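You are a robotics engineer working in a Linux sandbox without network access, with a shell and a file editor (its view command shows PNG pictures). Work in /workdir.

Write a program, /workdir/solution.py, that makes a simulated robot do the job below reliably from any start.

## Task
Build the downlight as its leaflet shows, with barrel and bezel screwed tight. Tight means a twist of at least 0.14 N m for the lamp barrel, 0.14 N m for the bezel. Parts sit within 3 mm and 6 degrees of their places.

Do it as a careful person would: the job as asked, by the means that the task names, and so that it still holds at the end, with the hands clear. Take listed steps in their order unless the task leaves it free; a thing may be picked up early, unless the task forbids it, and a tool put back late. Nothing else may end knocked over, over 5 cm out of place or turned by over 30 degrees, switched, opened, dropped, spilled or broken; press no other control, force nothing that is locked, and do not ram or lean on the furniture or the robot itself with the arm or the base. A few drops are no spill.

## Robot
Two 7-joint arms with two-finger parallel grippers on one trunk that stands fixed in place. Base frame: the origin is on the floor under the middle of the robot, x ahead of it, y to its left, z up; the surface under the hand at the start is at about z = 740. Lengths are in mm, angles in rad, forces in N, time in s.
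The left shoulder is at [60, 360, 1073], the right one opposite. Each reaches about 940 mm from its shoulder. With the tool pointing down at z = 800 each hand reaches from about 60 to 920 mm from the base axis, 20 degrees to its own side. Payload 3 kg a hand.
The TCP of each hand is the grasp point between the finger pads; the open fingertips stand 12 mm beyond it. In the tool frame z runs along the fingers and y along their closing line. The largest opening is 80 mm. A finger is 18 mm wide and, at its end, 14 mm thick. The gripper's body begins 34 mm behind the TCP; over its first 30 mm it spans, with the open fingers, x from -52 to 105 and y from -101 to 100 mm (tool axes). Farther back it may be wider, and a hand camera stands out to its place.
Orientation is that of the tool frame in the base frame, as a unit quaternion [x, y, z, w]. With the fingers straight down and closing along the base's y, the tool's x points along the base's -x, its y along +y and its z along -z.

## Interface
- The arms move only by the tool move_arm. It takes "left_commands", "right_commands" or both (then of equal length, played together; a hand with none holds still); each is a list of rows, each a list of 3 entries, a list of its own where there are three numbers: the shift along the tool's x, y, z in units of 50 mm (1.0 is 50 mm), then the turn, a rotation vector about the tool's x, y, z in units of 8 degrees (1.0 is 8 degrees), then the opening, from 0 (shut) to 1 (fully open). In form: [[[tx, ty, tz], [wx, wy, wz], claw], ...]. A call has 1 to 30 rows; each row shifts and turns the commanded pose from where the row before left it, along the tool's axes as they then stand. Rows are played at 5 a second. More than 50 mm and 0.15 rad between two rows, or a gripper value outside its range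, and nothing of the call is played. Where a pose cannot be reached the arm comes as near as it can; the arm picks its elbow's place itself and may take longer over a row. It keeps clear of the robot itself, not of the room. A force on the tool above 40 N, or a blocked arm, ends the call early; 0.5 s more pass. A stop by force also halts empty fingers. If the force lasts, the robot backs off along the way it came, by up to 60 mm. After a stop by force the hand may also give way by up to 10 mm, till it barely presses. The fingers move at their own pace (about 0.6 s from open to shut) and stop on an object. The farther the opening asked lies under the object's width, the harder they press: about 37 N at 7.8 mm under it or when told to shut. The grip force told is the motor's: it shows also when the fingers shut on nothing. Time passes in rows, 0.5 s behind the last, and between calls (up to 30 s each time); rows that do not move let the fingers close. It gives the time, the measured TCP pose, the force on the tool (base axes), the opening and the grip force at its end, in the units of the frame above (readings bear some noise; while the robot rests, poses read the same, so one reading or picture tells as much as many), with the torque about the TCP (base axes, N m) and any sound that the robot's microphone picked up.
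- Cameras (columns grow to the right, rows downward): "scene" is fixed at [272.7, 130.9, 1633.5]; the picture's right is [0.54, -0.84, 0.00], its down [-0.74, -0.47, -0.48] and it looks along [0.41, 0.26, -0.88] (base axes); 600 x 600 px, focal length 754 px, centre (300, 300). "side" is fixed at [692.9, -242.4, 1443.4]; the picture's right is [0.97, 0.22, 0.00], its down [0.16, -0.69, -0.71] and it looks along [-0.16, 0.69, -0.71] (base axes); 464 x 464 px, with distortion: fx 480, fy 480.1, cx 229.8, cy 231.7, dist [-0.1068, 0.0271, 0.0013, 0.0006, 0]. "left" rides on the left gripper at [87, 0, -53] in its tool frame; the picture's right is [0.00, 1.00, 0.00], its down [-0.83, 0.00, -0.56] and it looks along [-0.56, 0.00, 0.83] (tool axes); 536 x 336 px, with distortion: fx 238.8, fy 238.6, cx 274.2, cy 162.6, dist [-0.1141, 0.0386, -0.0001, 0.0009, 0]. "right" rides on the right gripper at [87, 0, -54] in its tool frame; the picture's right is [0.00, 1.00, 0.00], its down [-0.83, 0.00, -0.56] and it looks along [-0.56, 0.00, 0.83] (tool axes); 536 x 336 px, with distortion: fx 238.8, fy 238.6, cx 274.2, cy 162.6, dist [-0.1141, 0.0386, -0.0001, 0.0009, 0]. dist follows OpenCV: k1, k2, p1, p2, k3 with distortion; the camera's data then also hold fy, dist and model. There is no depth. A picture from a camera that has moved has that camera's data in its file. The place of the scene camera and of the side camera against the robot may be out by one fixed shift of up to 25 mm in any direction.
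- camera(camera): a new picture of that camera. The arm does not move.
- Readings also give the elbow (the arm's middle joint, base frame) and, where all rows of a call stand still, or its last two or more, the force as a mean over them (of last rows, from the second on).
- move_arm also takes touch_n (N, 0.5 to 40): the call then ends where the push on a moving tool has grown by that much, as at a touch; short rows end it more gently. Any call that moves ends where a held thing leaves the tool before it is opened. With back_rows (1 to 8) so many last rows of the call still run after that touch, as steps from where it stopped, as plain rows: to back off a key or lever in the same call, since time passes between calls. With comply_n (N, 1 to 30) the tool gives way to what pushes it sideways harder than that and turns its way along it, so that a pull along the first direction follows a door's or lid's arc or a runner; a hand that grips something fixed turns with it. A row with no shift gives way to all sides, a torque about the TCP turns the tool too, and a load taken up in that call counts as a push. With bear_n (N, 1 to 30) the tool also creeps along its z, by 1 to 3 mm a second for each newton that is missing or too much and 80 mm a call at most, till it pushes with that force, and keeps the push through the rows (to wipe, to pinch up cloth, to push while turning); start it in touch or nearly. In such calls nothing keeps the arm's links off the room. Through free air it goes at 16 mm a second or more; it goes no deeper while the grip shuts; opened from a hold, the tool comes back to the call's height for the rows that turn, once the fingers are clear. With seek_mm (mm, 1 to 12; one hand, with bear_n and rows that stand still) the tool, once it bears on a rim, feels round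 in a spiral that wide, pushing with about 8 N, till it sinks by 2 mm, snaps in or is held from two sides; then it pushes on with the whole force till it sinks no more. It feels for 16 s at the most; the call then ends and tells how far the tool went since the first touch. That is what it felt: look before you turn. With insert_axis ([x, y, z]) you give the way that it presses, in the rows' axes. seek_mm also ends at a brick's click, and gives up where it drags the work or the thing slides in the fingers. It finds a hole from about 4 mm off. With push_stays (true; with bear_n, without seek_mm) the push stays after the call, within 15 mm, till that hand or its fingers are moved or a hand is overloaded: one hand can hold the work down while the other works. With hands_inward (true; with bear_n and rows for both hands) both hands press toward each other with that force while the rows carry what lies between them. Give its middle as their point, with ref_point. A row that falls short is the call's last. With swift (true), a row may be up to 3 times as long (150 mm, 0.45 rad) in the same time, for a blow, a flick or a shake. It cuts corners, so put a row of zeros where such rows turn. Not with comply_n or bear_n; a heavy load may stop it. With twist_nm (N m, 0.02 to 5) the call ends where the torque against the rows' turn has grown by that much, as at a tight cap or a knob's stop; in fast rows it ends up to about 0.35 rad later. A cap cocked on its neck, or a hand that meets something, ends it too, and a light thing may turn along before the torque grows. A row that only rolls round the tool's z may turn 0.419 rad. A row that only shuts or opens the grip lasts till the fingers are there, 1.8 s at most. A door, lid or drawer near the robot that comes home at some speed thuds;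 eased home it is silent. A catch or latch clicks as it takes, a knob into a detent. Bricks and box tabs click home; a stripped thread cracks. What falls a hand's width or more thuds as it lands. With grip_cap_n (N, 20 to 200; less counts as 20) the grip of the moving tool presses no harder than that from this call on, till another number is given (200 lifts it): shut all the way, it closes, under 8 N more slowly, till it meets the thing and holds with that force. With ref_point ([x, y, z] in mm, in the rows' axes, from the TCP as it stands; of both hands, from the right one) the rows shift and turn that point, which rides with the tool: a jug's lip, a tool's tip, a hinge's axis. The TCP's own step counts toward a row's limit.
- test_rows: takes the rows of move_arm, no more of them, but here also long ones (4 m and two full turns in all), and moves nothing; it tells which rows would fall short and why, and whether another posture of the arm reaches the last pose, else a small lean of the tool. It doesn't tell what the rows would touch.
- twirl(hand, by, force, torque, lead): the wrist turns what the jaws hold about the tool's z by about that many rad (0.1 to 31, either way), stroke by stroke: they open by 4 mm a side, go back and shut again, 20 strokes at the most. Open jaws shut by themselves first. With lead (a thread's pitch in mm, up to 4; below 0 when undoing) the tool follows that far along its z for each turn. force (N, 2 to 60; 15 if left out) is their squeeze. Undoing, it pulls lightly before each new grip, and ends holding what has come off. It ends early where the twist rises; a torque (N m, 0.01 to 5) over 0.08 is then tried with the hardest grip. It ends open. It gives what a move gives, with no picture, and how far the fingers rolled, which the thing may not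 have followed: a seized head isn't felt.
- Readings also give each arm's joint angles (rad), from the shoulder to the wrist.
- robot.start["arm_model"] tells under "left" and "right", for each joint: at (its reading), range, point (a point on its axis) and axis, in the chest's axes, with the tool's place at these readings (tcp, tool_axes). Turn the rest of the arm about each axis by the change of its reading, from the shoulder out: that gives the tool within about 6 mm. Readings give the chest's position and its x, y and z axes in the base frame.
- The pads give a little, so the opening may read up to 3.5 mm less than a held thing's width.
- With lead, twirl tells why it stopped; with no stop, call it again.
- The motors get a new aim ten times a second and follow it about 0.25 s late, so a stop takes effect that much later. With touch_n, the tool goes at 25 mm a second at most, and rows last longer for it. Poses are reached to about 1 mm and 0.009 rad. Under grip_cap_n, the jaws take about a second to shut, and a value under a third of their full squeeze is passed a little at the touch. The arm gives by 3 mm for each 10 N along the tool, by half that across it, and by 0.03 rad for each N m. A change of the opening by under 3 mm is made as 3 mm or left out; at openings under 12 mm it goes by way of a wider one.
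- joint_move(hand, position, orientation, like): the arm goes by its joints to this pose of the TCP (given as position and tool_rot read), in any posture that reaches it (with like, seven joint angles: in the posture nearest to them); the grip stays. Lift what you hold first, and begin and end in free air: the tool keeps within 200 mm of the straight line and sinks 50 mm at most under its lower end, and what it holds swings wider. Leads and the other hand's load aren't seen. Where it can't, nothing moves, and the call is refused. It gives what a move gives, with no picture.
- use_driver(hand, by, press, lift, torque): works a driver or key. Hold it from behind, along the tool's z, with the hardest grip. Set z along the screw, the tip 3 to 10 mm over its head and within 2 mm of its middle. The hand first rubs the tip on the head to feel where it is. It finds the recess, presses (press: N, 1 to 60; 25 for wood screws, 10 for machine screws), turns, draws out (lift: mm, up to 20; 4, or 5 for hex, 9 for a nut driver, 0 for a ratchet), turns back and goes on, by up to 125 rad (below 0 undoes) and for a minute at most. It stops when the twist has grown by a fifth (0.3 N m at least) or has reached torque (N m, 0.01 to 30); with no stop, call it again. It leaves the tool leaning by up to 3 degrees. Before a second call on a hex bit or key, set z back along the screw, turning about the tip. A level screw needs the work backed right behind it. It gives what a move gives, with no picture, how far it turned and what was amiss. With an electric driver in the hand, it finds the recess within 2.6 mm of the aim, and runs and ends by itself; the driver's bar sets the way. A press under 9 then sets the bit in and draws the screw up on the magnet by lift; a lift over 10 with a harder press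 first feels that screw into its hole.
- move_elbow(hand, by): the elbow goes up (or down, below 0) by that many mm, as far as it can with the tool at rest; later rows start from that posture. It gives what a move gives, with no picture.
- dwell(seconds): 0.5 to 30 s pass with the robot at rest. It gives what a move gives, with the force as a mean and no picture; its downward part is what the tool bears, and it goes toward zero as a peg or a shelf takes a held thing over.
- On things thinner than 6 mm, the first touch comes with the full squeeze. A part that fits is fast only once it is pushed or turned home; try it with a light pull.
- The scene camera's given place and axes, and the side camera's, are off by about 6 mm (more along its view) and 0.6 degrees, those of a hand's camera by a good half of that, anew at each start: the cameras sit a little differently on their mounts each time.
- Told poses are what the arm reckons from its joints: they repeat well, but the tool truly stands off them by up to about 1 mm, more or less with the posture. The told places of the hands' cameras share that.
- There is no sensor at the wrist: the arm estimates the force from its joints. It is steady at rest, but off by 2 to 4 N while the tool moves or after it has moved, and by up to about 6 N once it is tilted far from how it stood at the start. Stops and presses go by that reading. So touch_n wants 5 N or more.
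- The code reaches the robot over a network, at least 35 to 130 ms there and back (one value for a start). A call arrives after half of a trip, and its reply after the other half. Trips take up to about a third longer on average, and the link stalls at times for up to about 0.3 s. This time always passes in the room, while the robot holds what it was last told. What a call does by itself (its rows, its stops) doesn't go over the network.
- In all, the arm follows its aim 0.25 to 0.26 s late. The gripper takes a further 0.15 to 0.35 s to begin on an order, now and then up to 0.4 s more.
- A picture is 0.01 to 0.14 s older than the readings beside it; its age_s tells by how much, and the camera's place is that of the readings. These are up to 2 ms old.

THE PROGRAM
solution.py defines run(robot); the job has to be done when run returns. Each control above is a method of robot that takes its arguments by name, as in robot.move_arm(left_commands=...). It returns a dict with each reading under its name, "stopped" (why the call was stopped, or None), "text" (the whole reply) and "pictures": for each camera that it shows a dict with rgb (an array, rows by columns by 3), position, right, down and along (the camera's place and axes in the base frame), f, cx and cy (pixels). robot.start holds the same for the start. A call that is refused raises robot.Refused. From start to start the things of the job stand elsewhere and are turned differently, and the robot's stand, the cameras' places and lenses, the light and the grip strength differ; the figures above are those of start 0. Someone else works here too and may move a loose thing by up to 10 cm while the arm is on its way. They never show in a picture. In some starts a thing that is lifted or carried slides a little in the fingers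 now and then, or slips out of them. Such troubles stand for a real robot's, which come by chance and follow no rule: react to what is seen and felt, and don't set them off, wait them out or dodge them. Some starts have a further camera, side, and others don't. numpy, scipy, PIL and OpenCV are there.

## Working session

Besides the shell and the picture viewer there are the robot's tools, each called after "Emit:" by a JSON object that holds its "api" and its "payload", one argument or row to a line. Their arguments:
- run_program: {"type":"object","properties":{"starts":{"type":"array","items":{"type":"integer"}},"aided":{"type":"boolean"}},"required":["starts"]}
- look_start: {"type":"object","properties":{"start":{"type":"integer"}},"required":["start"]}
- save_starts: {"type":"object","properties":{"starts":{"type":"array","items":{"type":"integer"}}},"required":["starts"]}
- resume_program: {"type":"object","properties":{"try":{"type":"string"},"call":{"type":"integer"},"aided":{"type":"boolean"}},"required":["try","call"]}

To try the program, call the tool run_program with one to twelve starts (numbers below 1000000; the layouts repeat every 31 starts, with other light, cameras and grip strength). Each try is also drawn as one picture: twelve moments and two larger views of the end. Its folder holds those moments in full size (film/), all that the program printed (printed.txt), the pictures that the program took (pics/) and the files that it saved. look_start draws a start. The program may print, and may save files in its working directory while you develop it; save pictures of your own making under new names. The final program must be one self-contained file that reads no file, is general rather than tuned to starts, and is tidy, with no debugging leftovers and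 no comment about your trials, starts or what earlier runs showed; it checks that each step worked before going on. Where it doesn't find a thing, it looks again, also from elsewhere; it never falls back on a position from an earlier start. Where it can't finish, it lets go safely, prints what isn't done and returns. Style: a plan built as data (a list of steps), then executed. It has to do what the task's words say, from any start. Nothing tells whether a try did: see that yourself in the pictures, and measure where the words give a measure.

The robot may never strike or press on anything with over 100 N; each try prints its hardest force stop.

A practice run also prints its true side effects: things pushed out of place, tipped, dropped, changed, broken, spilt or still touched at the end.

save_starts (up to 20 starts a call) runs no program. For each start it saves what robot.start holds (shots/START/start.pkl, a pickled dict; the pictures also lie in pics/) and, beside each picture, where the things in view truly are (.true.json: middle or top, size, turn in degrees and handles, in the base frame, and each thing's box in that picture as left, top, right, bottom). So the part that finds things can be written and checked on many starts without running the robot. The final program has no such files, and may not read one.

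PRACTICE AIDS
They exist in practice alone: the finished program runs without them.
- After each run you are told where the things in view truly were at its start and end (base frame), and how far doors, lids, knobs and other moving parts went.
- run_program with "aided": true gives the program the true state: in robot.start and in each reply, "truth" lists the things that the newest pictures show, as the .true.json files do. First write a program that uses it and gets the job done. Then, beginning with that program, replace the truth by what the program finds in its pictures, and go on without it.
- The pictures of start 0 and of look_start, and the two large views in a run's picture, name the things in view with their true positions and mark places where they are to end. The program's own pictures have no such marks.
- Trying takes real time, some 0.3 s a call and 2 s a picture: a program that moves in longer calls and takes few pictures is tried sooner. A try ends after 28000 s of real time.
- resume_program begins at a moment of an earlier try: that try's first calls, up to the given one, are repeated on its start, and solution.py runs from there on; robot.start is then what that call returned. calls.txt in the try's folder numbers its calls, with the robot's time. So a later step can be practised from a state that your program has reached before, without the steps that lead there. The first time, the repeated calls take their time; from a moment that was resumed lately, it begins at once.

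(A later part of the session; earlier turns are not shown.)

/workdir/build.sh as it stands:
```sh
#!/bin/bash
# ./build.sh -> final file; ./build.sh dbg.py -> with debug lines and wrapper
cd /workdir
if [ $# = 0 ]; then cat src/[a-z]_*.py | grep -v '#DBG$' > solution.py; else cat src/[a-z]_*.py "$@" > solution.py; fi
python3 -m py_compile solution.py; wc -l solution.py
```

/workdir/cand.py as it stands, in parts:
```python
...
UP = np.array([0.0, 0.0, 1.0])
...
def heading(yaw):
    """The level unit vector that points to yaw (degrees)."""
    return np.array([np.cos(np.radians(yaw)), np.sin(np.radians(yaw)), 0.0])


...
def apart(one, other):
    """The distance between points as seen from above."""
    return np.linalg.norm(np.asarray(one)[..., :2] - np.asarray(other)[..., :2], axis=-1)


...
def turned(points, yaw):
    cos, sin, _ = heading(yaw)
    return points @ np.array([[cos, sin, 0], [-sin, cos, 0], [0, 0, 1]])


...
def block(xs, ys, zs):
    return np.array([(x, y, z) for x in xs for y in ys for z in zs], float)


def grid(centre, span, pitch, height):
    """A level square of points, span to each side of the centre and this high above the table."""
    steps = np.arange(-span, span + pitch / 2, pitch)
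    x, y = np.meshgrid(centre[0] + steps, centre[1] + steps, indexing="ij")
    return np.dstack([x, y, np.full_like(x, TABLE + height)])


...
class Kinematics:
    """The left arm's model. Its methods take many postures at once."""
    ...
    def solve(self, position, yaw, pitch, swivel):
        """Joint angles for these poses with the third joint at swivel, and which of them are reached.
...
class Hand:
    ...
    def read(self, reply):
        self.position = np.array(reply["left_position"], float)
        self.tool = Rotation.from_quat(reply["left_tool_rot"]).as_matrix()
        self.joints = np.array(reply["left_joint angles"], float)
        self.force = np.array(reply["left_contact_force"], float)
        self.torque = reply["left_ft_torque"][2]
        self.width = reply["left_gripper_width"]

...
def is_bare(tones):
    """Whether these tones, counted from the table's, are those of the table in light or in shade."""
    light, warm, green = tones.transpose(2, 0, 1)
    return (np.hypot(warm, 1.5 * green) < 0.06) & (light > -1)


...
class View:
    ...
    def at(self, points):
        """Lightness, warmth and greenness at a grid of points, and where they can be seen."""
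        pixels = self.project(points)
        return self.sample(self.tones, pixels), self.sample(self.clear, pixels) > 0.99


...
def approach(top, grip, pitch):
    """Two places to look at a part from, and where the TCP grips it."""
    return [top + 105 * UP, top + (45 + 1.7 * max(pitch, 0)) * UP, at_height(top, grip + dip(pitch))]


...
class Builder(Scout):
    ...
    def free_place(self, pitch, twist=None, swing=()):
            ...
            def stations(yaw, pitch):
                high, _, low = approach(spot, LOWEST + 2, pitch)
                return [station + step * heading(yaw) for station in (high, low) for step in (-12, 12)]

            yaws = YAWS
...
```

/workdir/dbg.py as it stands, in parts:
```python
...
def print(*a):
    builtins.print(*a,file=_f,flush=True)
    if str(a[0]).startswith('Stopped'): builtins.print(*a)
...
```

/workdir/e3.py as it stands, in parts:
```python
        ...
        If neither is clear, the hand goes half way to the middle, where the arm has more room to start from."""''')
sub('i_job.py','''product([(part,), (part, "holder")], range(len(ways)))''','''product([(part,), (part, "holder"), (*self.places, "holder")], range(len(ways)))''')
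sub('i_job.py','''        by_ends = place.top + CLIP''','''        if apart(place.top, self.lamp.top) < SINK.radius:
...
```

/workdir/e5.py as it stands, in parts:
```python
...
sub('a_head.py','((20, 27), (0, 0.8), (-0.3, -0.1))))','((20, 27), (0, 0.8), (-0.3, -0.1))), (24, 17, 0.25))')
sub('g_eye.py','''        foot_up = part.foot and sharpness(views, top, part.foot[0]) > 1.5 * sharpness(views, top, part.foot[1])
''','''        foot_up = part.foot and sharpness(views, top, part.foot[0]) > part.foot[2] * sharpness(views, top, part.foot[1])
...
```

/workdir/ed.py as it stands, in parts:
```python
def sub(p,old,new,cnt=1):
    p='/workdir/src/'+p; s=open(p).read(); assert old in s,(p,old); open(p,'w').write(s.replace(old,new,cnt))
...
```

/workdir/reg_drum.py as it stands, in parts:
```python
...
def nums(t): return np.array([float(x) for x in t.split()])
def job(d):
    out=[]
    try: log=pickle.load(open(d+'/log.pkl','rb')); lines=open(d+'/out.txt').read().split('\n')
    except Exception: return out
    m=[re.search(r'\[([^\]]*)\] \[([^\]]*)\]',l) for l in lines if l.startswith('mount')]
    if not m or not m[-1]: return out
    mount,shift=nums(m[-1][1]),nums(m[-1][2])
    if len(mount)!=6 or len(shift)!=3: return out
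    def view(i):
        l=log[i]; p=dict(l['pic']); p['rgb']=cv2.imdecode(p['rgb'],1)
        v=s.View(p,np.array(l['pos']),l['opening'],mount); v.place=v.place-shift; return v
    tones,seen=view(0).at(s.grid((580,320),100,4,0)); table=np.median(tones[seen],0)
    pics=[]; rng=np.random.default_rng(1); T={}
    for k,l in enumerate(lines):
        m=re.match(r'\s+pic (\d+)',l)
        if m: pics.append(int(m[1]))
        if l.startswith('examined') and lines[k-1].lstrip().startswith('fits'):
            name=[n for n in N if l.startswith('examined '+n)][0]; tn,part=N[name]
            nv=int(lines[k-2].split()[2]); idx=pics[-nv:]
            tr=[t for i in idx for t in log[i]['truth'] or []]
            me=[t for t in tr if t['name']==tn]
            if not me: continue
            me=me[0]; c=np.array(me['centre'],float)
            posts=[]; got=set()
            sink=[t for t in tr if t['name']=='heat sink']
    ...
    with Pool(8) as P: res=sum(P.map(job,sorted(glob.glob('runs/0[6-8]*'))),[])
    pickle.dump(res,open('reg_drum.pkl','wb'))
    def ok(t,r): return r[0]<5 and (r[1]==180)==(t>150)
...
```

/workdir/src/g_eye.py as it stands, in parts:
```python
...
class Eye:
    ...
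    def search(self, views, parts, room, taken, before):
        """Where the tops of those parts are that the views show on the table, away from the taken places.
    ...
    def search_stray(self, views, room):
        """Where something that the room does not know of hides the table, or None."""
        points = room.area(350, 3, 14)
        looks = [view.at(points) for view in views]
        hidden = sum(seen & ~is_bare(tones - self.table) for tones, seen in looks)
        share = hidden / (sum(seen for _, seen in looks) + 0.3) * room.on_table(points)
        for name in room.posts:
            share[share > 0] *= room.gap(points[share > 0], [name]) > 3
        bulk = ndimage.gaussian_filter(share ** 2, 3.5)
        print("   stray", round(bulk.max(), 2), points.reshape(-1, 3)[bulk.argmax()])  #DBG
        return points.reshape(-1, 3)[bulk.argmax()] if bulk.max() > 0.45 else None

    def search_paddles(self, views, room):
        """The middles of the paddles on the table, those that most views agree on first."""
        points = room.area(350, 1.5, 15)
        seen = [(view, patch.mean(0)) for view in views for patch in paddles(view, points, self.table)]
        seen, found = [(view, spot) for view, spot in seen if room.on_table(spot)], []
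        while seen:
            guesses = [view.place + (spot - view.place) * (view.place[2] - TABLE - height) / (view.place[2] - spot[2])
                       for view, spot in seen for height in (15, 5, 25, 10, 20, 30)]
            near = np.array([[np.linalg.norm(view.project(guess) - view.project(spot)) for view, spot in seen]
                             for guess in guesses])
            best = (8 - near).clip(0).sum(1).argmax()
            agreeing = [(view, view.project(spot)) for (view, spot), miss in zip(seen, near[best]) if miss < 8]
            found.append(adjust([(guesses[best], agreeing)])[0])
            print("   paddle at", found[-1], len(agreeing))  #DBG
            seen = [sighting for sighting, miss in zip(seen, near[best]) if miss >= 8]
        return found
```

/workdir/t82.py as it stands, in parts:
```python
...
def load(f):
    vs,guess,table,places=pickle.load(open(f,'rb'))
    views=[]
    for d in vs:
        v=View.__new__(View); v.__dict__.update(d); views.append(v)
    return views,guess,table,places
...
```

Emit:
{"api": "run_program", "payload": {
  "starts": [21,9,11,3,18,23],
  "aided": true
}}

```text
start 21: the program ran to its end; ended at 648 s after 484 calls; force stops 0; side effects: none; picture: runs/084_start21/film.png
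truly, at the start (base frame, mm): heat sink middle [486.0, 315.0, 763.0], turned 39.0 degrees; led module middle [475.0, 463.0, 744.0], turned 163.0 degrees; spring clip middle [693.0, 216.0, 754.0], turned -83.0 degrees; spring clip middle [683.0, 292.0, 754.0], turned 97.0 degrees; reflector middle [568.0, 277.0, 750.0], turned 172.0 degrees; frosted lens middle [583.0, 105.0, 746.0], turned -56.0 degrees; lamp barrel middle [596.0, 386.0, 757.0], turned 48.0 degrees; bezel middle [677.0, 81.0, 750.0], turned 105.0 degrees; red plug middle [490.0, -22.0, 746.0], turned 90.0 degrees; blue plug middle [438.0, -22.0, 746.0], turned 90.0 degrees; green plug middle [542.0, -22.0, 746.0], turned 90.0 degrees; yellow plug middle [594.0, -22.0, 746.0], turned 90.0 degrees; clip holder middle [688.0, 254.0, 748.0], turned -83.0 degrees
truly, at the end (base frame, mm): heat sink middle [468.0, 293.0, 763.0], turned 90.0 degrees; led module middle [475.0, 463.0, 744.0], turned 163.0 degrees; spring clip middle [468.0, 307.0, 787.0], turned -80.0 degrees; spring clip middle [468.0, 339.0, 762.0], turned 90.0 degrees; reflector middle [568.0, 277.0, 750.0], turned 172.0 degrees; frosted lens middle [583.0, 105.0, 746.0], turned -56.0 degrees; lamp barrel middle [596.0, 386.0, 757.0], turned 48.0 degrees; bezel middle [677.0, 81.0, 750.0], turned 105.0 degrees; clip holder middle [688.0, 254.0, 748.0], turned -83.0 degrees; blue plug middle [438.0, -22.0, 746.0], turned 90.0 degrees; red plug middle [490.0, -22.0, 746.0], turned 90.0 degrees; green plug middle [542.0, -22.0, 746.0], turned 90.0 degrees; yellow plug middle [594.0, -22.0, 746.0], turned 90.0 degrees; downlight leaflet middle [872.0, 268.0, 873.0], turned -81.0 degrees; brown mailer left inner wall middle [543.0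, -577.0, 741.0], turned to 0.0 degrees (shut 90.0, open 0.0)
truly, parts that move: brown mailer left inner wall turns from 90 (shut) to 0 (open) degrees: 0 at the start, 0 to 0 on the way, 0 at the end
Stopped: the second clip is not where it was. Not done: put the second clip in; set the LED module on its pins; set the barrel on; screw the barrel tight; put the reflector in; lay the lens on; set the bezel on; screw the bezel tight.

start 9: the program ran to its end; ended at 1587 s after 1386 calls; force stops 0; side effects: none; picture: runs/084_start9/film.png
truly, at the start (base frame, mm): heat sink middle [634.0, 298.0, 763.0], turned 104.0 degrees; led module middle [503.0, 196.0, 744.0], turned 178.0 degrees; spring clip middle [768.0, 363.0, 754.0], turned -77.0 degrees; spring clip middle [750.0, 438.0, 754.0], turned 103.0 degrees; reflector middle [418.0, 437.0, 750.0], turned -67.0 degrees; frosted lens middle [580.0, 220.0, 746.0], turned -115.0 degrees; lamp barrel middle [578.0, 472.0, 757.0], turned 138.0 degrees; bezel middle [532.0, 111.0, 750.0], turned -170.0 degrees; blue plug middle [438.0, 28.0, 746.0], turned 90.0 degrees; red plug middle [490.0, 28.0, 746.0], turned 90.0 degrees; green plug middle [542.0, 28.0, 746.0], turned 90.0 degrees; yellow plug middle [594.0, 28.0, 746.0], turned 90.0 degrees
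truly, at the end (base frame, mm): heat sink middle [506.0, 385.0, 763.0], turned 51.0 degrees; led module middle [503.0, 196.0, 744.0], turned 178.0 degrees; spring clip middle [487.0, 427.0, 744.0], turned 114.0 degrees; spring clip middle [630.0, 357.0, 744.0], turned -50.0 degrees; reflector middle [418.0, 437.0, 750.0], turned -67.0 degrees; frosted lens middle [580.0, 220.0, 746.0], turned -115.0 degrees; lamp barrel middle [578.0, 472.0, 757.0], turned 138.0 degrees; bezel middle [532.0, 111.0, 750.0], turned -170.0 degrees; clip holder middle [759.0, 402.0, 748.0], turned -77.0 degrees; downlight leaflet middle [912.0, 286.0, 873.0], turned -89.0 degrees; yellow plug middle [594.0, 28.0, 746.0], turned 90.0 degrees; green plug middle [542.0, 28.0, 746.0], turned 90.0 degrees; red plug middle [490.0, 28.0, 746.0], turned 90.0 degrees; brown mailer left inner wall middle [543.0, -527.0, 741.0], turned to 0.0 degrees (shut 90.0, open 0.0); blue plug middle [438.0, 28.0, 746.0], turned 90.0 degrees; brown mailer left wall top middle [543.0, -564.0, 741.0], turned to 0.0 degrees (shut 90.0, open 0.0)
truly, parts that move: brown mailer left inner wall turns from 90 (shut) to 0 (open) degrees: 0 at the start, 0 to 0 on the way, 0 at the end; brown mailer left wall top turns from 90 (shut) to 0 (open) degrees: 0 at the start, 0 to 0 on the way, 0 at the end; socket lid turns from 0 (shut) to 115 (open) degrees: -0 at the start, -0 to -0 on the way, -0 at the end
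Stopped: the second clip does not go on as it is held. Not done: put the second clip in; set the LED module on its pins; set the barrel on; screw the barrel tight; put the reflector in; lay the lens on; set the bezel on; screw the bezel tight.

start 11: the program ran to its end; ended at 1036 s after 833 calls; force stops 0; side effects: none; picture: runs/084_start11/film.png
truly, at the start (base frame, mm): heat sink middle [533.0, 62.0, 763.0], turned -13.0 degrees; led module middle [451.0, 468.0, 744.0], turned 159.0 degrees; spring clip middle [578.0, 409.0, 754.0], turned -116.0 degrees; spring clip middle [612.0, 478.0, 754.0], turned 64.0 degrees; reflector middle [398.0, 229.0, 750.0], turned -160.0 degrees; frosted lens middle [416.0, 311.0, 746.0], turned 179.0 degrees; lamp barrel middle [488.0, 291.0, 757.0], turned -27.0 degrees; bezel middle [585.0, 215.0, 750.0], turned 112.0 degrees; yellow plug middle [544.0, -22.0, 746.0], turned 90.0 degrees; green plug middle [492.0, -22.0, 746.0], turned 90.0 degrees; red plug middle [440.0, -22.0, 746.0], turned 90.0 degrees; downlight leaflet middle [817.0, 286.0, 873.0], turned -93.0 degrees; blue plug middle [388.0, -22.0, 746.0], turned 90.0 degrees; wiring chart middle [907.0, -215.0, 933.0], turned -90.0 degrees; clip holder middle [595.0, 444.0, 748.0], turned -116.0 degrees
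truly, at the end (base frame, mm): heat sink middle [511.0, 153.0, 763.0], turned -30.0 degrees; led module middle [490.0, 114.0, 757.0], turned 136.0 degrees; spring clip middle [551.0, 130.0, 762.0], turned -30.0 degrees; spring clip middle [470.0, 176.0, 762.0], turned 150.0 degrees; reflector middle [398.0, 229.0, 750.0], turned -160.0 degrees; frosted lens middle [416.0, 311.0, 746.0], turned 179.0 degrees; lamp barrel middle [488.0, 291.0, 757.0], turned -27.0 degrees; bezel middle [588.0, 217.0, 750.0], turned 111.0 degrees; clip holder middle [607.0, 436.0, 748.0], turned -113.0 degrees; downlight leaflet middle [817.0, 286.0, 873.0], turned -93.0 degrees; brown mailer left inner wall middle [493.0, -577.0, 741.0], turned to 0.0 degrees (shut 90.0, open 0.0); socket lid middle [672.0, -555.0, 794.0], turned to -0.0 degrees (shut 0.0, open 115.0)
truly, parts that move: brown mailer left inner wall turns from 90 (shut) to 0 (open) degrees: 0 at the start, 0 to 0 on the way, 0 at the end; socket lid turns from 0 (shut) to 115 (open) degrees: -0 at the start, -0 to -0 on the way, -0 at the end
Stopped: the LED module is not where it was. Not done: set the LED module on its pins; set the barrel on; screw the barrel tight; put the reflector in; lay the lens on; set the bezel on; screw the bezel tight.

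start 3: the program ran to its end; ended at 1727 s after 1390 calls; force stops 0; side effects: dl bezel on the floor; picture: runs/084_start3/film.png
truly, at the start (base frame, mm): heat sink middle [501.0, 361.0, 763.0], turned 11.0 degrees; led module middle [420.0, 363.0, 744.0], turned 168.0 degrees; spring clip middle [597.0, 288.0, 754.0], turned -87.0 degrees; spring clip middle [593.0, 365.0, 754.0], turned 93.0 degrees; reflector middle [450.0, 197.0, 750.0], turned -122.0 degrees; frosted lens middle [470.0, 515.0, 746.0], turned 8.0 degrees; lamp barrel middle [602.0, 479.0, 757.0], turned 57.0 degrees; bezel middle [698.0, 318.0, 750.0], turned -75.0 degrees; green plug middle [542.0, 28.0, 746.0], turned 90.0 degrees; red plug middle [490.0, 28.0, 746.0], turned 90.0 degrees; yellow plug middle [594.0, 28.0, 746.0], turned 90.0 degrees; blue plug middle [438.0, 28.0, 746.0], turned 90.0 degrees; clip holder middle [595.0, 326.0, 748.0], turned -87.0 degrees
truly, at the end (base frame, mm): heat sink middle [663.0, 179.0, 763.0], turned -177.0 degrees; led module middle [663.0, 179.0, 784.0], turned -177.0 degrees; spring clip middle [617.0, 176.0, 762.0], turned -177.0 degrees; spring clip middle [709.0, 182.0, 762.0], turned 3.0 degrees; reflector middle [663.0, 179.0, 800.0], turned -152.0 degrees; frosted lens middle [663.0, 179.0, 813.0], turned 9.0 degrees; lamp barrel middle [663.0, 179.0, 789.0], turned -87.0 degrees; bezel middle [58.0, 561.0, 10.0], turned -27.0 degrees; yellow plug middle [594.0, 28.0, 746.0], turned 90.0 degrees; clip holder middle [597.0, 327.0, 748.0], turned -80.0 degrees; green plug middle [542.0, 28.0, 746.0], turned 90.0 degrees; red plug middle [490.0, 28.0, 746.0], turned 90.0 degrees; downlight leaflet middle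 [926.0, 334.0, 873.0], turned -74.0 degrees; blue plug middle [438.0, 28.0, 746.0], turned 90.0 degrees; brown mailer left inner wall middle [543.0, -527.0, 741.0], turned to 0.0 degrees (shut 90.0, open 0.0); brown mailer left wall top middle [543.0, -564.0, 741.0], turned to 0.0 degrees (shut 90.0, open 0.0)
truly, parts that move: brown mailer left inner wall turns from 90 (shut) to 0 (open) degrees: 0 at the start, 0 to 0 on the way, 0 at the end; brown mailer left wall top turns from 90 (shut) to 0 (open) degrees: 0 at the start, 0 to 0 on the way, 0 at the end
Stopped: the bezel is not between the fingers. Not done: set the bezel on; screw the bezel tight.

start 18: the program ran to its end; ended at 635 s after 516 calls; force stops 0; side effects: none; picture: runs/084_start18/film.png
truly, at the start (base frame, mm): heat sink middle [598.0, 358.0, 763.0], turned -65.0 degrees; led module middle [753.0, 199.0, 744.0], turned 77.0 degrees; spring clip middle [736.0, 339.0, 754.0], turned -108.0 degrees; spring clip middle [760.0, 411.0, 754.0], turned 72.0 degrees; reflector middle [602.0, 270.0, 750.0], turned -88.0 degrees; frosted lens middle [496.0, 328.0, 746.0], turned 35.0 degrees; lamp barrel middle [613.0, 150.0, 757.0], turned 66.0 degrees; bezel middle [640.0, 460.0, 750.0], turned -162.0 degrees; yellow plug middle [644.0, -22.0, 746.0], turned 90.0 degrees; green plug middle [592.0, -22.0, 746.0], turned 90.0 degrees; red plug middle [540.0, -22.0, 746.0], turned 90.0 degrees; blue plug middle [488.0, -22.0, 746.0], turned 90.0 degrees; wiring chart middle [1007.0, -215.0, 933.0], turned -90.0 degrees
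truly, at the end (base frame, mm): heat sink middle [598.0, 363.0, 763.0], turned -30.0 degrees; led module middle [753.0, 199.0, 744.0], turned 77.0 degrees; spring clip middle [532.0, 198.0, 747.0], turned 180.0 degrees; spring clip middle [638.0, 340.0, 762.0], turned -30.0 degrees; reflector middle [602.0, 270.0, 750.0], turned -88.0 degrees; frosted lens middle [496.0, 328.0, 746.0], turned 35.0 degrees; lamp barrel middle [613.0, 150.0, 757.0], turned 66.0 degrees; bezel middle [689.0, 441.0, 750.0], turned -163.0 degrees; red plug middle [540.0, -22.0, 746.0], turned 90.0 degrees; blue plug middle [488.0, -22.0, 746.0], turned 90.0 degrees; green plug middle [592.0, -22.0, 746.0], turned 90.0 degrees; yellow plug middle [644.0, -22.0, 746.0], turned 90.0 degrees; clip holder middle [748.0, 375.0, 748.0], turned -108.0 degrees; downlight leaflet middle [921.0, 288.0, 873.0], turned -90.0 degrees
Stopped: the second clip does not turn the right way up. Not done: put the second clip in; set the LED module on its pins; set the barrel on; screw the barrel tight; put the reflector in; lay the lens on; set the bezel on; screw the bezel tight.

start 23: the program ran to its end; ended at 2029 s after 1579 calls; force stops 0; side effects: none; picture: runs/084_start23/film.png
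truly, at the start (base frame, mm): heat sink middle [668.0, 263.0, 763.0], turned -34.0 degrees; led module middle [655.0, 538.0, 744.0], turned -143.0 degrees; spring clip middle [699.0, 363.0, 754.0], turned -125.0 degrees; spring clip middle [743.0, 426.0, 754.0], turned 55.0 degrees; reflector middle [459.0, 303.0, 750.0], turned 149.0 degrees; frosted lens middle [796.0, 276.0, 746.0], turned -109.0 degrees; lamp barrel middle [550.0, 331.0, 757.0], turned 41.0 degrees; bezel middle [713.0, 151.0, 750.0], turned 64.0 degrees; blue plug middle [488.0, 28.0, 746.0], turned 90.0 degrees; red plug middle [540.0, 28.0, 746.0], turned 90.0 degrees; green plug middle [592.0, 28.0, 746.0], turned 90.0 degrees; yellow plug middle [644.0, 28.0, 746.0], turned 90.0 degrees
truly, at the end (base frame, mm): heat sink middle [674.0, 256.0, 763.0], turned 143.0 degrees; led module middle [674.0, 256.0, 784.0], turned 143.0 degrees; spring clip middle [711.0, 229.0, 762.0], turned -37.0 degrees; spring clip middle [637.0, 284.0, 762.0], turned 143.0 degrees; reflector middle [674.0, 256.0, 800.0], turned 57.0 degrees; frosted lens middle [673.0, 256.0, 813.0], turned 158.0 degrees; lamp barrel middle [674.0, 256.0, 789.0], turned -155.0 degrees; bezel middle [674.0, 256.0, 811.0], turned -43.0 degrees; clip holder middle [727.0, 403.0, 748.0], turned -123.0 degrees; yellow plug middle [644.0, 28.0, 746.0], turned 90.0 degrees; downlight leaflet middle [970.0, 360.0, 873.0], turned -91.0 degrees; green plug middle [592.0, 28.0, 746.0], turned 90.0 degrees; red plug middle [540.0, 28.0, 746.0], turned 90.0 degrees; blue plug middle [488.0, 28.0, 746.0], turned 90.0 degrees; brown mailer left inner wall middle [593.0, -527.0, 741.0], turned to 0.0 degrees (shut 90.0, open 0.0)
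truly, parts that move: brown mailer left inner wall turns from 90 (shut) to 0 (open) degrees: 0 at the start, 0 to 0 on the way, 0 at the end
```

```bash
cd /workdir && python3 perch.py 084_start21 084_start9 084_start11 084_start3 084_start18 084_start23 | sed 's/{ move_arm stopped in row [0-9] (left hand): the /{/g' | cut -c1-1100; for s in 18; do echo "== $s"; grep -n "seize\|lay down\|Looking\|Stopped\|examined\|NO WAY\|STOP\|DROPPED\|grip \|Taking\|Sliding\|slide lamp" runs/084_start$s/out.txt | cut -c1-200| tail -34; done
```

```text
#### 084_start21
 [ the heat sink is not where it was. ]
first <9,-62,9 t180 @125> ex180 s1 <23,-111,9 t180 @176> ex180 s0 <5,-140,7 t90 @211> ex90 s0 <2,-139,4 t16 @246> ex0 <-1,-10,105 t16 @269>
second <0,14,47 t90 @313> exNone [ the second clip is not where it was. ] exNone [ the second clip is not where it was. ] exNone [ the second clip is not where it was. ] exNone [ the second clip is not where it was. ] exNone [ the second clip is not where it was. ] exNone [ the second clip is not where it was. ] exNone [ the second clip is not where it was. ]
#### 084_start9
 [ the heat sink is not where it was. ]
first <15,-31,7 t90 @94> ex-90 s0 <-118,-49,4 t16 @140> ex0 {held thing left the to } [ the first clip slips out of the fingers. ] <-166,-32,9 t180 @163> ex180 s0 <-124,-49,7 t90 @215> ex90 s0 { joint_move stopped (left hand): the held thing left the tool; the } [ the first clip slips out of the fingers. ] <-96,-93,9 t180 @239> ex180 s0 <-122,-50,7 t90 @291> ex-90 s0 { joint_move stopped (left hand): the held thing left the tool; the } [ the first clip slips out of the fingers. ] <-162,13,4 t16 @316> ex0 <-3,9,106 t17 @352> s2 ex0
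second <3,2,42 t25 @437> ex0 s1 [ the second clip is not between the fingers. ] <6,7,38 t0 @470> ex0 s1 exNone [ the second clip is not where it was. ] ex0 s1 <91,-33,4 t16 @575> ex0 s1 ex0 s1 ex0 s1 ex-90 s1 {force on the tool chan } [ something is in the way to the second clip. ] ex0 <2,-7,103 t6 @727> <-22,44,4 t16 @770> [ the second clip does not sit in its pocket. ] ex-90 s3 ex-90 s0 ex0 [ the second clip does not go on as it is held. ] ex0 [ the second clip does not go on as it is held. ] ex0 [ the second clip does not go on as it is held. ]
#### 084_start11

first <67,10,9 t180 @95> ex180 s1 <-17,232,9 t180 @144> ex180 s0 <80,151,7 t90 @182> ex90 s0 <79,148,4 t16 @216> ex0 <8,-5,106 t16 @239>
second <31,47,20 t141 @287> {force on the tool chan } [ something is in the way to the second clip. ] {force on the tool chan } [ something is in the way to the second clip. ] {force on the tool chan } [ something is in the way to the second clip. ] <11,-6,107 t133 @385> [ the second clip does not go on as it is held. ] <92,203,9 t180 @501> ex180 s0 <74,186,4 t16 @545> ex0 <-1,12,106 t26 @570>
LED <-21,-39,17 t90 @622> exNone [ the LED module is not where it was. ] ex180 s0 [ the LED module is not between the fingers. ] exNone [ the LED module is not where it was. ] exNone [ the LED module is not where it was. ] exNone [ the LED module is not where it was. ] exNone [ the LED module is not where it was. ] exNone [ the LED module is not where it was. ]
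#### 084_start3

first <-60,49,9 t180 @95> ex180 s1 <155,-159,9 t180 @149> ex180 s0 <156,-147,7 t90 @192> ex90 s0 <150,-147,4 t16 @233> ex0 <-1,-10,106 t16 @256>
second <56,-45,9 t180 @302> ex180 s1 <153,-159,9 t180 @348> ex180 s0 {held thing left the to } [ the second clip slips out of the fingers. ] ex180 s0 {held thing left the to } [ the second clip slips out of the fingers. ] <160,-168,9 t180 @408> ex180 s0 <150,-151,7 t90 @466> ex90 s0 <154,-151,4 t16 @507> ex0 <0,8,105 t17 @532>
LED <-4,7,49 t17 @578> OFF s0 <4,91,4 t180 @626> ex180 s0 {force on the tool chan } [ something is in the way to the LED module. ] ex180 s0 <-187,162,4 t0 @737> ex0 <-2,1,106 t0 @761> <-1,1,75 t0 @763> <-1,0,44 t0 @775>
barrel <0,0,54 t0 @806>
bezel <-605,382,-730 t180 @1140> OFF s0 [ the bezel is not between the fingers. ] OFF s0 [ the bezel is not between the fingers. ] OFF s0 [ the bezel is not between the fingers. ] OFF s0 [ the bezel is not between the fingers. ] OFF s0 [ the bezel is not between the fingers. ] OFF s0 [ the bezel is not between the fingers. ] OFF s0 [ the bezel is not between the fingers. ]
#### 084_start18

first <11,-34,7 t90 @95> ex90 s0 <-71,-160,4 t16 @141> ex0 <-8,4,105 t17 @164>
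second <4,63,7 t90 @210> ex90 s2 <-75,-164,7 t90 @267> ex90 s1 <-66,-165,7 t90 @303> ex90 s1 ex90 s1 ex90 s1 ex90 s1 ex90 s1 ex90 s1
#### 084_start23

first <-13,-77,7 t90 @71> ex-90 s1 <-98,-73,7 t90 @127> ex-90 s0 <-105,-59,4 t16 @161> ex0 <-5,10,105 t26 @185>
second <-15,80,7 t90 @236> ex90 s3 <-81,164,7 t90 @287> ex90 s1 <-65,164,7 t90 @322> ex90 s0 <-79,161,4 t16 @357> ex0 <8,-6,106 t17 @379>
LED <0,0,50 t0 @426> OFF s0 <-128,-37,4 t0 @513> ex0 <0,-1,105 t0 @536> <0,-1,75 t0 @538> <0,0,44 t0 @550> {held thing left the to } [ the barrel slips out of the fingers. ] ex180 s0 ex0
barrel <17,81,21 t168 @704> ex90 s3 [ the barrel is not between the fingers. ] <29,88,21 t168 @738> ex90 s3 [ the barrel is not between the fingers. ] <41,94,21 t169 @771> ex180 s0 <-102,141,17 t0 @875> ex0 <0,-1,82 t0 @898> <0,-1,54 t0 @908> {held thing left the to } [ the bezel slips out of the fingers. ] ex0
bezel <-35,78,10 t180 @1239> ex180 s0 {held thing left the to } [ the bezel slips out of the fingers. ] ex180 s0 <-109,94,10 t0 @1353> ex0 <0,0,101 t0 @1377> <0,0,75 t0 @1385>
== 18
260:  Looking again: dropped.
302:examined second clip Place(top=array([602.61, 435.69, 751.97]), yaw=123, lie=Lie(height=10.5, tilt=0, roll=90))
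303:seize second clip 2 [ 33.  -10.   -0.5] 39.0 13.5
305:   grip [-0.37  0.11  0.12] 38.7
306:lay down [523. 204. 740.] [ 90.  -10.   -0.5]
322:examined second clip Place(top=array([514.46, 204.35, 749.8 ]), yaw=-177, lie=Lie(height=10.5, tilt=0, roll=90))
323:seize second clip 1 [ 3.   0.  -0.5] 14.2 13.5
324:   grip [ 0.24  0.25 -0.3 ] 6.5
325:lay down [523. 204. 740.] [ 0.   0.  -0.5]
343:examined second clip Place(top=array([523.29, 204.  , 749.65]), yaw=-177, lie=Lie(height=10.5, tilt=0, roll=90))
344:seize second clip 1 [ 3.   0.  -0.5] 14.2 13.5
345:   grip [-0.49 -0.3   0.6 ] 6.5
346:lay down [523. 204. 740.] [ 0.   0.  -0.5]
363:examined second clip Place(top=array([523.52, 204.02, 749.76]), yaw=-177, lie=Lie(height=10.5, tilt=0, roll=90))
364:seize second clip 1 [ 3.   0.  -0.5] 14.2 13.5
365:   grip [-0.82  0.08 -0.4 ] 6.5
366:lay down [523. 204. 740.] [ 0.   0.  -0.5]
384:examined second clip Place(top=array([524.19, 203.99, 749.44]), yaw=-177, lie=Lie(height=10.5, tilt=0, roll=90))
385:seize second clip 1 [ 3.   0.  -0.5] 14.2 13.5
386:   grip [0.01 0.01 0.4 ] 6.5
387:lay down [523. 204. 740.] [ 0.   0.  -0.5]
405:examined second clip Place(top=array([523.61, 204.04, 749.79]), yaw=-177, lie=Lie(height=10.5, tilt=0, roll=90))
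406:seize second clip 1 [ 3.   0.  -0.5] 14.2 13.5
407:   grip [-0.31  0.16  0.4 ] 6.5
408:lay down [523. 204. 740.] [ 0.   0.  -0.5]
425:examined second clip Place(top=array([524.81, 204.57, 749.81]), yaw=-177, lie=Lie(height=10.5, tilt=0, roll=90))
426:seize second clip 1 [ 3.   0.  -0.5] 14.2 13.5
427:   grip [-0.41 -0.67 -0.4 ] 6.5
428:lay down [523. 204. 740.] [ 0.   0.  -0.5]
446:examined second clip Place(top=array([523.48, 203.88, 749.71]), yaw=-177, lie=Lie(height=10.5, tilt=0, roll=90))
447:seize second clip 1 [ 3.   0.  -0.5] 14.2 13.5
448:   grip [-0.28  0.82  0.1 ] 6.5
449:lay down [523. 204. 740.] [ 0.   0.  -0.5]
463:Stopped: the second clip does not turn the right way up. Not done: put the second clip in; set the LED module on its pins; set the barrel on; screw the barrel tight; put the reflector in; lay the 
```

```bash
cd /workdir && cat > j6d.py <<'E'
import pickle,numpy as np
np.set_printoptions(suppress=True,precision=2,linewidth=200)
import cand as s
st,calls=pickle.load(open('runs/084_start18/calls.pkl','rb'))
K=s.Kinematics(st)
top=np.array([523.5,204,749.7])+s.CLIP_MIDDLE*s.heading(-177)
for sw in s.SWIVELS:
    q,ok=K.solve(np.array(s.approach(top,13.5,25)),-87,25,sw); print(sw,q[:,5],ok)
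    q,ok=K.solve(np.array(s.approach(np.array([523,204,740.]),15.5,25)),-90,25,sw); print('   ',q[:,5],ok)
E
python3 j6d.py; grep -n "seize\|lay down\|Looking\|Stopped\|examined\|NO WAY\|STOP\|DROPPED\|grip \|Taking\|Sliding\|slide lamp\|^put\|paddles\|yaw " runs/084_start9/out.txt | cut -c1-220| tail -62
```

```text
-1.3 [1.14 1.22 1.61] [ True  True  True]
    [1.18 1.26 1.62] [ True  True  True]
-0.9 [0.76 0.79 0.95] [ True  True  True]
    [0.78 0.81 0.95] [ True  True  True]
-0.5 [0.63 0.63 0.67] [ True  True  True]
    [0.64 0.64 0.67] [ True  True  True]
-0.1 [0.55 0.53 0.48] [ True  True  True]
    [0.55 0.53 0.49] [ True  True  True]
0.3 [0.48 0.44 0.31] [ True  True  True]
    [0.48 0.44 0.33] [ True  True  True]
525:seize second clip 1 [-90.    0.   -0.5] 14.2 54.0
527:   grip [ 0.24 -0.19  0.2 ] 0.0
528:  Looking again: the second clip is not between the fingers.
567:examined second clip Place(top=array([610.02, 352.73, 785.48]), yaw=-132, lie=Lie(height=20, tilt=0, roll=0))
568:seize second clip 1 [48.   0.  -0.5] 14.2 54.0
569:   grip [-0.52 -0.03 -0.1 ] 16.6
570:lay down [486. 327. 740.] [60.   0.  -0.5]
587:examined second clip None
588:  Looking again: the second clip is not where it was.
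629:examined second clip Place(top=array([496.89, 271.24, 768.61]), yaw=-81, lie=Lie(height=20, tilt=0, roll=0))
630:seize second clip 1 [-81.    0.   -0.5] 14.2 30.605151756081227
631:   grip [ 0.01 -0.14  0.19] 14.3
632:lay down [486. 327. 740.] [-120.     0.    -0.5]
645:examined second clip Place(top=array([487.75, 328.07, 768.61]), yaw=-120, lie=Lie(height=20, tilt=0, roll=0))
646:seize second clip 1 [60.   0.  -0.5] 14.2 30.613327162772293
647:   grip [-0.25  0.23  0.09] 14.3
648:lay down [486. 327. 740.] [60.   0.  -0.5]
666:examined second clip Place(top=array([485.45, 327.53, 768.53]), yaw=-123, lie=Lie(height=20, tilt=0, roll=0))
667:seize second clip 1 [57.   0.  -0.5] 14.2 30.52984126842489
668:   grip [0.05 0.17 0.57] 14.0
669:lay down [486. 327. 740.] [60.   0.  -0.5]
686:examined second clip Place(top=array([486.13, 326.73, 768.17]), yaw=-120, lie=Lie(height=20, tilt=0, roll=0))
687:seize second clip 1 [60.   0.  -0.5] 14.2 30.1687227218016
688:   grip [-0.83 -0.03 -0.07] 14.3
689:lay down [486. 327. 740.] [60.   0.  -0.5]
698:examined second clip Place(top=array([504.1 , 324.81, 750.69]), yaw=-153, lie=Lie(height=10.5, tilt=0, roll=-90))
699:seize second clip 1 [27.   0.  -0.5] 14.2 13.5
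700:      STOP move_arm stopped in row 2 (left hand): the force on the tool changed by as much as was asked; the commanded pose now lies on the row's line, as far along as the tool got time_s: 890.6 left_position: [503.4
701:  Looking again: something is in the way to the second clip.
743:examined second clip Place(top=array([613.35, 337.67, 748.12]), yaw=-39, lie=Lie(height=7.7, tilt=16, roll=0))
749:   grip [0.36 0.02 0.02] 14.0
755:   yaw -63.9
756:put second clip 180 [116.12   6.    -0.5 ] [  1.64  -0.   -26.58] Place(top=array([513.77, 375.66, 780.  ]), yaw=-63.88173545533142, lie=Lie(height=20, tilt=0, roll=0))
796:   yaw -64.9
797:   paddles [None, array([-2.93,  5.24,  0.  ])]
798:  Looking again: the second clip does not sit in its pocket.
840:examined second clip Place(top=array([504.07, 324.4 , 751.35]), yaw=-153, lie=Lie(height=10.5, tilt=0, roll=-90))
841:seize second clip 3 [75.  10.  -0.5] 35.0 13.5
842:   grip [-0.36 -0.62  0.22] 6.8
843:lay down [636. 327. 740.] [78.  10.  -0.5]
858:examined second clip Place(top=array([633.76, 315.29, 750.85]), yaw=-105, lie=Lie(height=10.5, tilt=0, roll=-90))
859:seize second clip 0 [-195.    25.    -0.5] 39.0 13.5
860:   grip [ 0.34  0.13 -0.18] 38.5
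861:lay down [636. 327. 740.] [ 15.  -50.   -0.5]
874:examined second clip Place(top=array([627.85, 334.81, 748.01]), yaw=111, lie=Lie(height=7.7, tilt=16, roll=0))
880:   grip [ 0.21 -0.51  0.5 ] 14.3
886:put second clip 0 [115.06 -16.    -0.5 ] [ -2.16  -0.   -25.62] Place(top=array([511.33, 376.72, 780.  ]), yaw=-64.94238037598899, lie=Lie(height=20, tilt=0, roll=0))
985:lay down [636. 327. 740.] [120.  -16.   -0.5]
1004:  Looking again: the second clip does not go on as it is held.
1046:examined second clip Place(top=array([635.45, 327.45, 748.64]), yaw=-60, lie=Lie(height=7.7, tilt=16, roll=0))
1052:   grip [0.08 0.77 0.4 ] 14.0
1058:   yaw -54.7
1059:put second clip 0 [-54.68  16.    -0.5 ] [  2.07  -0.   -24.87] Place(top=array([511.02, 378.92, 780.  ]), yaw=-54.67624626717017, lie=Lie(height=20, tilt=0, roll=0))
1140:lay down [636. 352. 740.] [120.   16.   -0.9]
1154:  Looking again: the second clip does not go on as it is held.
1196:examined second clip Place(top=array([637.24, 350.64, 748.19]), yaw=120, lie=Lie(height=7.7, tilt=16, roll=0))
1202:   grip [ 0.37 -0.43  0.4 ] 14.0
1208:   yaw -52.3
1209:put second clip 0 [127.72 -16.    -0.5 ] [ -2.12  -0.   -25.34] Place(top=array([507.64, 383.56, 780.  ]), yaw=-52.27525772221037, lie=Lie(height=20, tilt=0, roll=0))
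1312:lay down [636. 352. 740.] [135.  -16.   -0.5]
1330:  Looking again: the second clip does not go on as it is held.
1331:Stopped: the second clip does not go on as it is held. Not done: put the second clip in; set the LED module on its pins; set the barrel on; screw the barrel tight; put the reflector in; lay the lens on; set the beze
```

```bash
cd /workdir && sed -n '/DROPPED LED/,$p' runs/084_start11/out.txt | grep "stray\|search LED\|examined\|upright\|Looking\|seize\|grip" | cut -c1-170 | head -40; python3 - <<'E'
import pickle,numpy as np,cv2,re
log=pickle.load(open('runs/084_start11/log.pkl','rb'))
L=[l for l in log if l['call']>=620][:9]
ims=[cv2.imdecode(l['pic']['rgb'],1)[...,::-1] for l in L]
cv2.imwrite('v.png',np.vstack([np.hstack(ims[i:i+3]) for i in (0,3,6)]))
E
```

```text
  Looking again: dropped.
   search LED module 0.0 [409.6 531.  740. ]
   stray 0.73 [604.6 462.  754. ]
   upright? 0 3 [0. 0. 0.] []
   upright? 0 3 [0. 0. 0.] []
examined LED module None
  Looking again: the LED module is not where it was.
   search LED module 0.0 [384.1 514.5 740. ]
   stray 0.73 [604.6 465.  754. ]
   upright? 0 2 [0. 0. 0.] []
   upright? 0 2 [0. 0. 0.] []
examined LED module Place(top=array([603.39, 470.87, 747.5 ]), yaw=21.789857771061953, lie=Lie(height=0, tilt=0, roll=180))
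seize LED module 0 [75.  10.  -0.5] 32.9 13.5
   grip [0.61 0.53 3.82] 0.0
  Looking again: the LED module is not between the fingers.
   search LED module 0.0 [376.6 510.  740. ]
   stray 0.75 [616.6 459.  754. ]
   upright? 0 3 [0. 0. 0.] []
   upright? 0 3 [0. 0. 0.] []
examined LED module None
  Looking again: the LED module is not where it was.
   search LED module 0.0 [403.6 528.  740. ]
   stray 0.75 [616.6 459.  754. ]
   upright? 0 3 [0. 0. 0.] []
   upright? 0 3 [0. 0. 0.] []
examined LED module None
  Looking again: the LED module is not where it was.
   search LED module 0.0 [400.6 525.  740. ]
   stray 0.76 [616.6 459.  754. ]
   upright? 0 3 [0. 0. 0.] []
   upright? 0 3 [0. 0. 0.] []
examined LED module None
  Looking again: the LED module is not where it was.
   search LED module 0.0 [357.1 499.5 740. ]
   stray 0.76 [616.6 459.  754. ]
   upright? 0 3 [0. 0. 0.] []
   upright? 0 3 [0. 0. 0.] []
examined LED module None
  Looking again: the LED module is not where it was.
   search LED module 0.0 [382.6 514.5 740. ]
```

View /workdir/v.png

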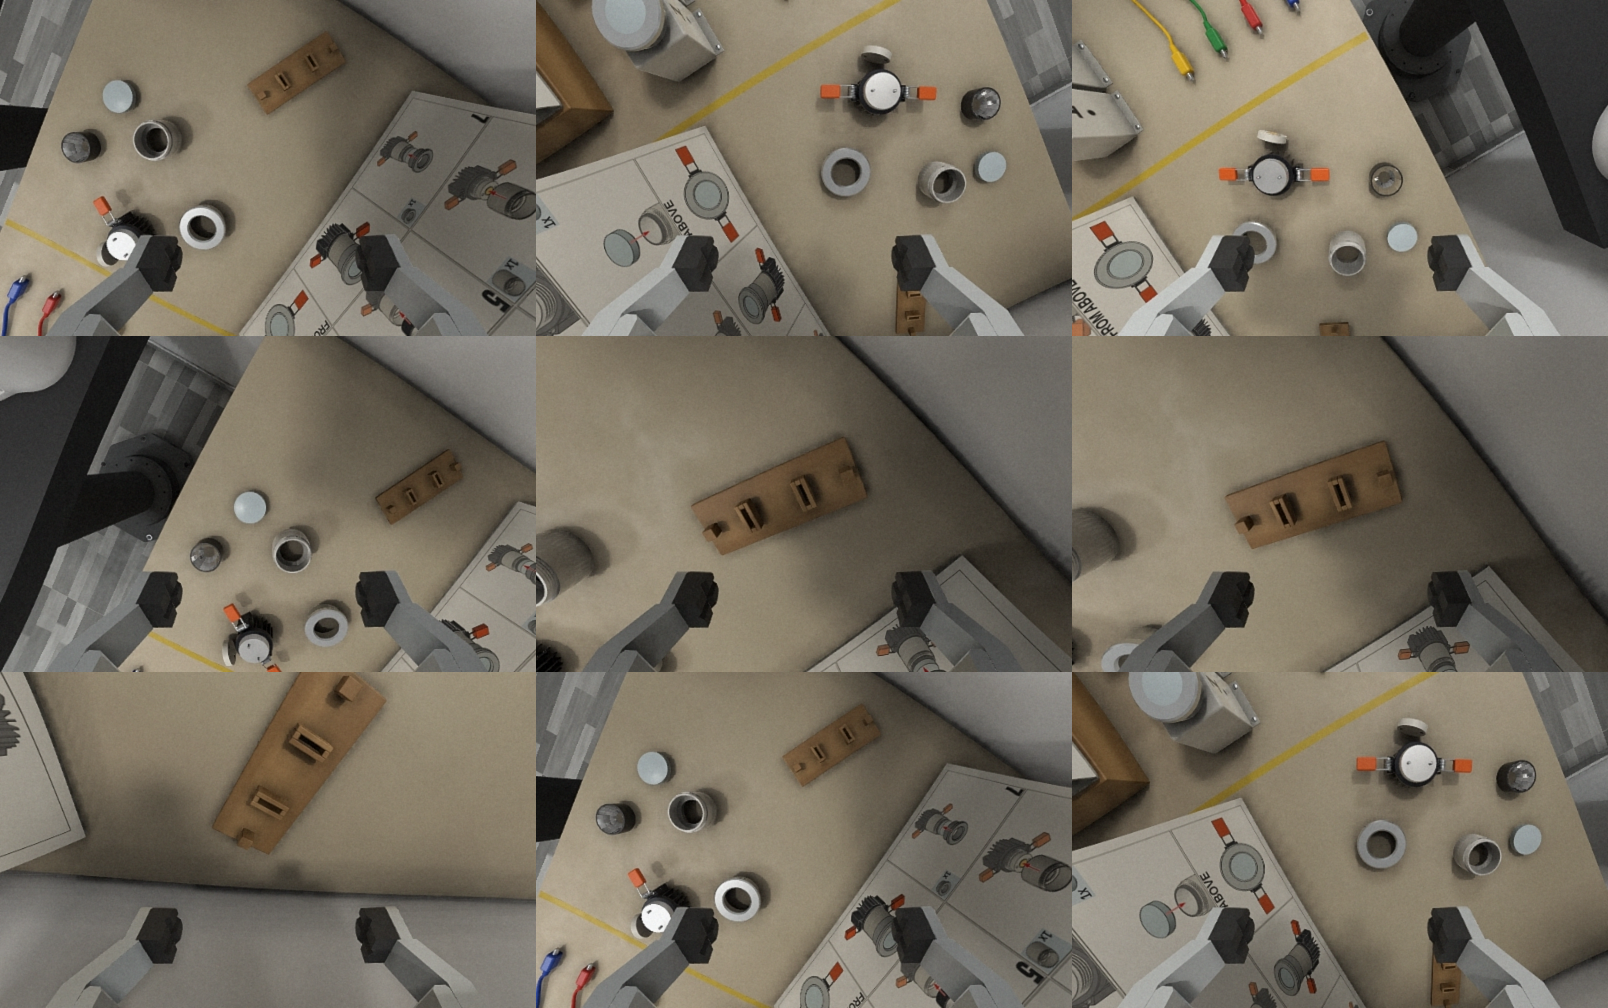

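```bash
cd /workdir && cat > e6.py <<'E'
from ed import *
sub('g_eye.py','''        """Where something that the room does not know of hides the table, or None."""''','''        """Where something that is not brown and that the room does not know of hides the table, or None."""''')
sub('g_eye.py','''        looks = [view.at(points) for view in views]
        hidden = sum(seen & ~is_bare(tones - self.table) for tones, seen in looks)
''','''        looks = [(tones - self.table, seen) for tones, seen in (view.at(points) for view in views)]
        hidden = sum(seen & ~is_bare(tones) & (tones[..., 1] < 0.2) for tones, seen in looks)
''')
sub('g_eye.py','for height in (15, 5, 25, 10, 20, 30)]','for height in (15, 5, 25, 10, 20, 30, 40, 50)]')
sub('i_job.py','''                return [station + step * heading(yaw) for station in (high, low) for step in (-12, 12)]
''','''                return [high + 10 * UP, *(low + turned(block((-12, 12), (-12, 12), [0]), yaw))]
''')
E
python3 e6.py && ./build.sh && awk 'length>120' solution.py; python3 lint.py | grep -v shadows; cp solution.py cand.py
python3 - <<'E'
t=open('/workdir/reg_drum.py').read()
a=t.index("        if l.startswith('examined')"); b=t.index("    return out\nif __name__")
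t=t[:a]+'''        if l.lstrip().startswith('stray'):
            v=float(l.split()[1]); p=nums(re.search(r'\\[([^\\]]*)\\]',l)[1])
            views=[view(i) for i in pics[-4:]]
            tr=[t for i in pics[-4:] for t in log[i]['truth'] or []]
            if not tr: continue
            near=min(tr,key=lambda t:s.apart(t['centre'],p))
            pts=s.grid(p,45,3,14); looks=[(a-table,b) for a,b in (w.at(pts) for w in views)]
            r=[]
            for lim in (9,0.2):
                share=sum(b&~s.is_bare(a)&(a[...,1]<lim) for a,b in looks)/(sum(b for _,b in looks)+0.3)
                r.append(round(float(s.ndimage.gaussian_filter(share**2,3.5)[15,15]),2))
            if v>0.45: out.append((near['name'],near['tilt'],v,r,d))
'''+t[b:]
t=t[:t.index("    pickle.dump(res")].replace("Pool(8)","Pool(2)")+'''    for x in sorted(res): print(x)
'''
open('/workdir/reg_stray.py','w').write(t)
E
OMP_NUM_THREADS=1 python3 reg_stray.py
```

```text
1814 solution.py
once: ['numpy', 'run']
('clip holder', 0, 0.73, [0.73, 0.0], 'runs/084_start11')
('clip holder', 0, 0.73, [0.73, 0.01], 'runs/084_start11')
('clip holder', 0, 0.75, [0.75, 0.01], 'runs/084_start11')
('clip holder', 0, 0.75, [0.75, 0.01], 'runs/084_start11')
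('clip holder', 0, 0.75, [0.75, 0.01], 'runs/084_start11')
('clip holder', 0, 0.76, [0.76, 0.01], 'runs/084_start11')
('clip holder', 0, 0.76, [0.76, 0.01], 'runs/084_start11')
('frosted lens', 90, 0.52, [0.52, 0.52], 'runs/080_start3')
('heat sink', 90, 0.63, [0.63, 0.63], 'runs/073_start3')
('heat sink', 90, 0.67, [0.67, 0.67], 'runs/070_start2')
('heat sink', 90, 0.69, [0.69, 0.69], 'runs/070_start9')
('heat sink', 90, 0.7, [0.71, 0.71], 'runs/074_start8')
('heat sink', 90, 0.71, [0.71, 0.71], 'runs/074_start1')
('heat sink', 90, 0.72, [0.72, 0.72], 'runs/073_start1')
('heat sink', 90, 0.72, [0.72, 0.72], 'runs/073_start10')
('heat sink', 90, 0.72, [0.72, 0.72], 'runs/074_start1')
('heat sink', 90, 0.74, [0.75, 0.75], 'runs/074_start2')
('heat sink', 90, 0.78, [0.78, 0.78], 'runs/073_start9')
('heat sink', 90, 0.79, [0.79, 0.79], 'runs/073_start9')
('heat sink', 90, 0.8, [0.8, 0.8], 'runs/073_start7')
('heat sink', 126, 0.66, [0.69, 0.69], 'runs/070_start6')
('heat sink', 128, 0.78, [0.78, 0.78], 'runs/073_start8')
('heat sink', 128, 0.78, [0.78, 0.78], 'runs/073_start8')
('heat sink', 128, 0.79, [0.79, 0.79], 'runs/073_start8')
('heat sink', 128, 0.79, [0.79, 0.79], 'runs/073_start8')
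('heat sink', 128, 0.79, [0.79, 0.79], 'runs/073_start8')
('heat sink', 128, 0.79, [0.79, 0.79], 'runs/073_start8')
('heat sink', 128, 0.79, [0.79, 0.79], 'runs/073_start8')
('heat sink', 128, 0.79, [0.79, 0.79], 'runs/073_start8')
('heat sink', 160, 0.79, [0.79, 0.79], 'runs/073_start9')
('lamp barrel', 90, 0.72, [0.72, 0.72], 'runs/080_start16')
('lamp barrel', 90, 0.74, [0.74, 0.74], 'runs/082_start2')
('lamp barrel', 90, 0.77, [0.77, 0.77], 'runs/080_start9')
('lamp barrel', 90, 0.79, [0.79, 0.79], 'runs/083_start14')
('lamp barrel', 90, 0.81, [0.81, 0.81], 'runs/083_start27')
('led module', 180, 0.52, [0.52, 0.52], 'runs/080_start9')
('led module', 180, 0.52, [0.52, 0.52], 'runs/080_start9')
('led module', 180, 0.57, [0.57, 0.57], 'runs/083_start3')
('led module', 180, 0.58, [0.58, 0.58], 'runs/082_start16')
('led module', 180, 0.59, [0.59, 0.59], 'runs/080_start9')
('led module', 180, 0.59, [0.59, 0.59], 'runs/081_start21')
('led module', 180, 0.59, [0.59, 0.59], 'runs/082_start2')
('led module', 180, 0.6, [0.59, 0.59], 'runs/080_start1')
('led module', 180, 0.6, [0.6, 0.6], 'runs/080_start12')
('led module', 180, 0.6, [0.6, 0.6], 'runs/084_start3')
('led module', 180, 0.61, [0.61, 0.61], 'runs/081_start7')
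('led module', 180, 0.61, [0.61, 0.61], 'runs/083_start3')
```

```bash
cd /workdir && ./build.sh && awk 'length>120' solution.py; python3 lint.py | grep -v shadows; grep -c "DBG" solution.py; cp solution.py final_085.py; rm -rf src_v11; cp -r src src_v11
```

```text
1814 solution.py
once: ['numpy', 'run']
0
```

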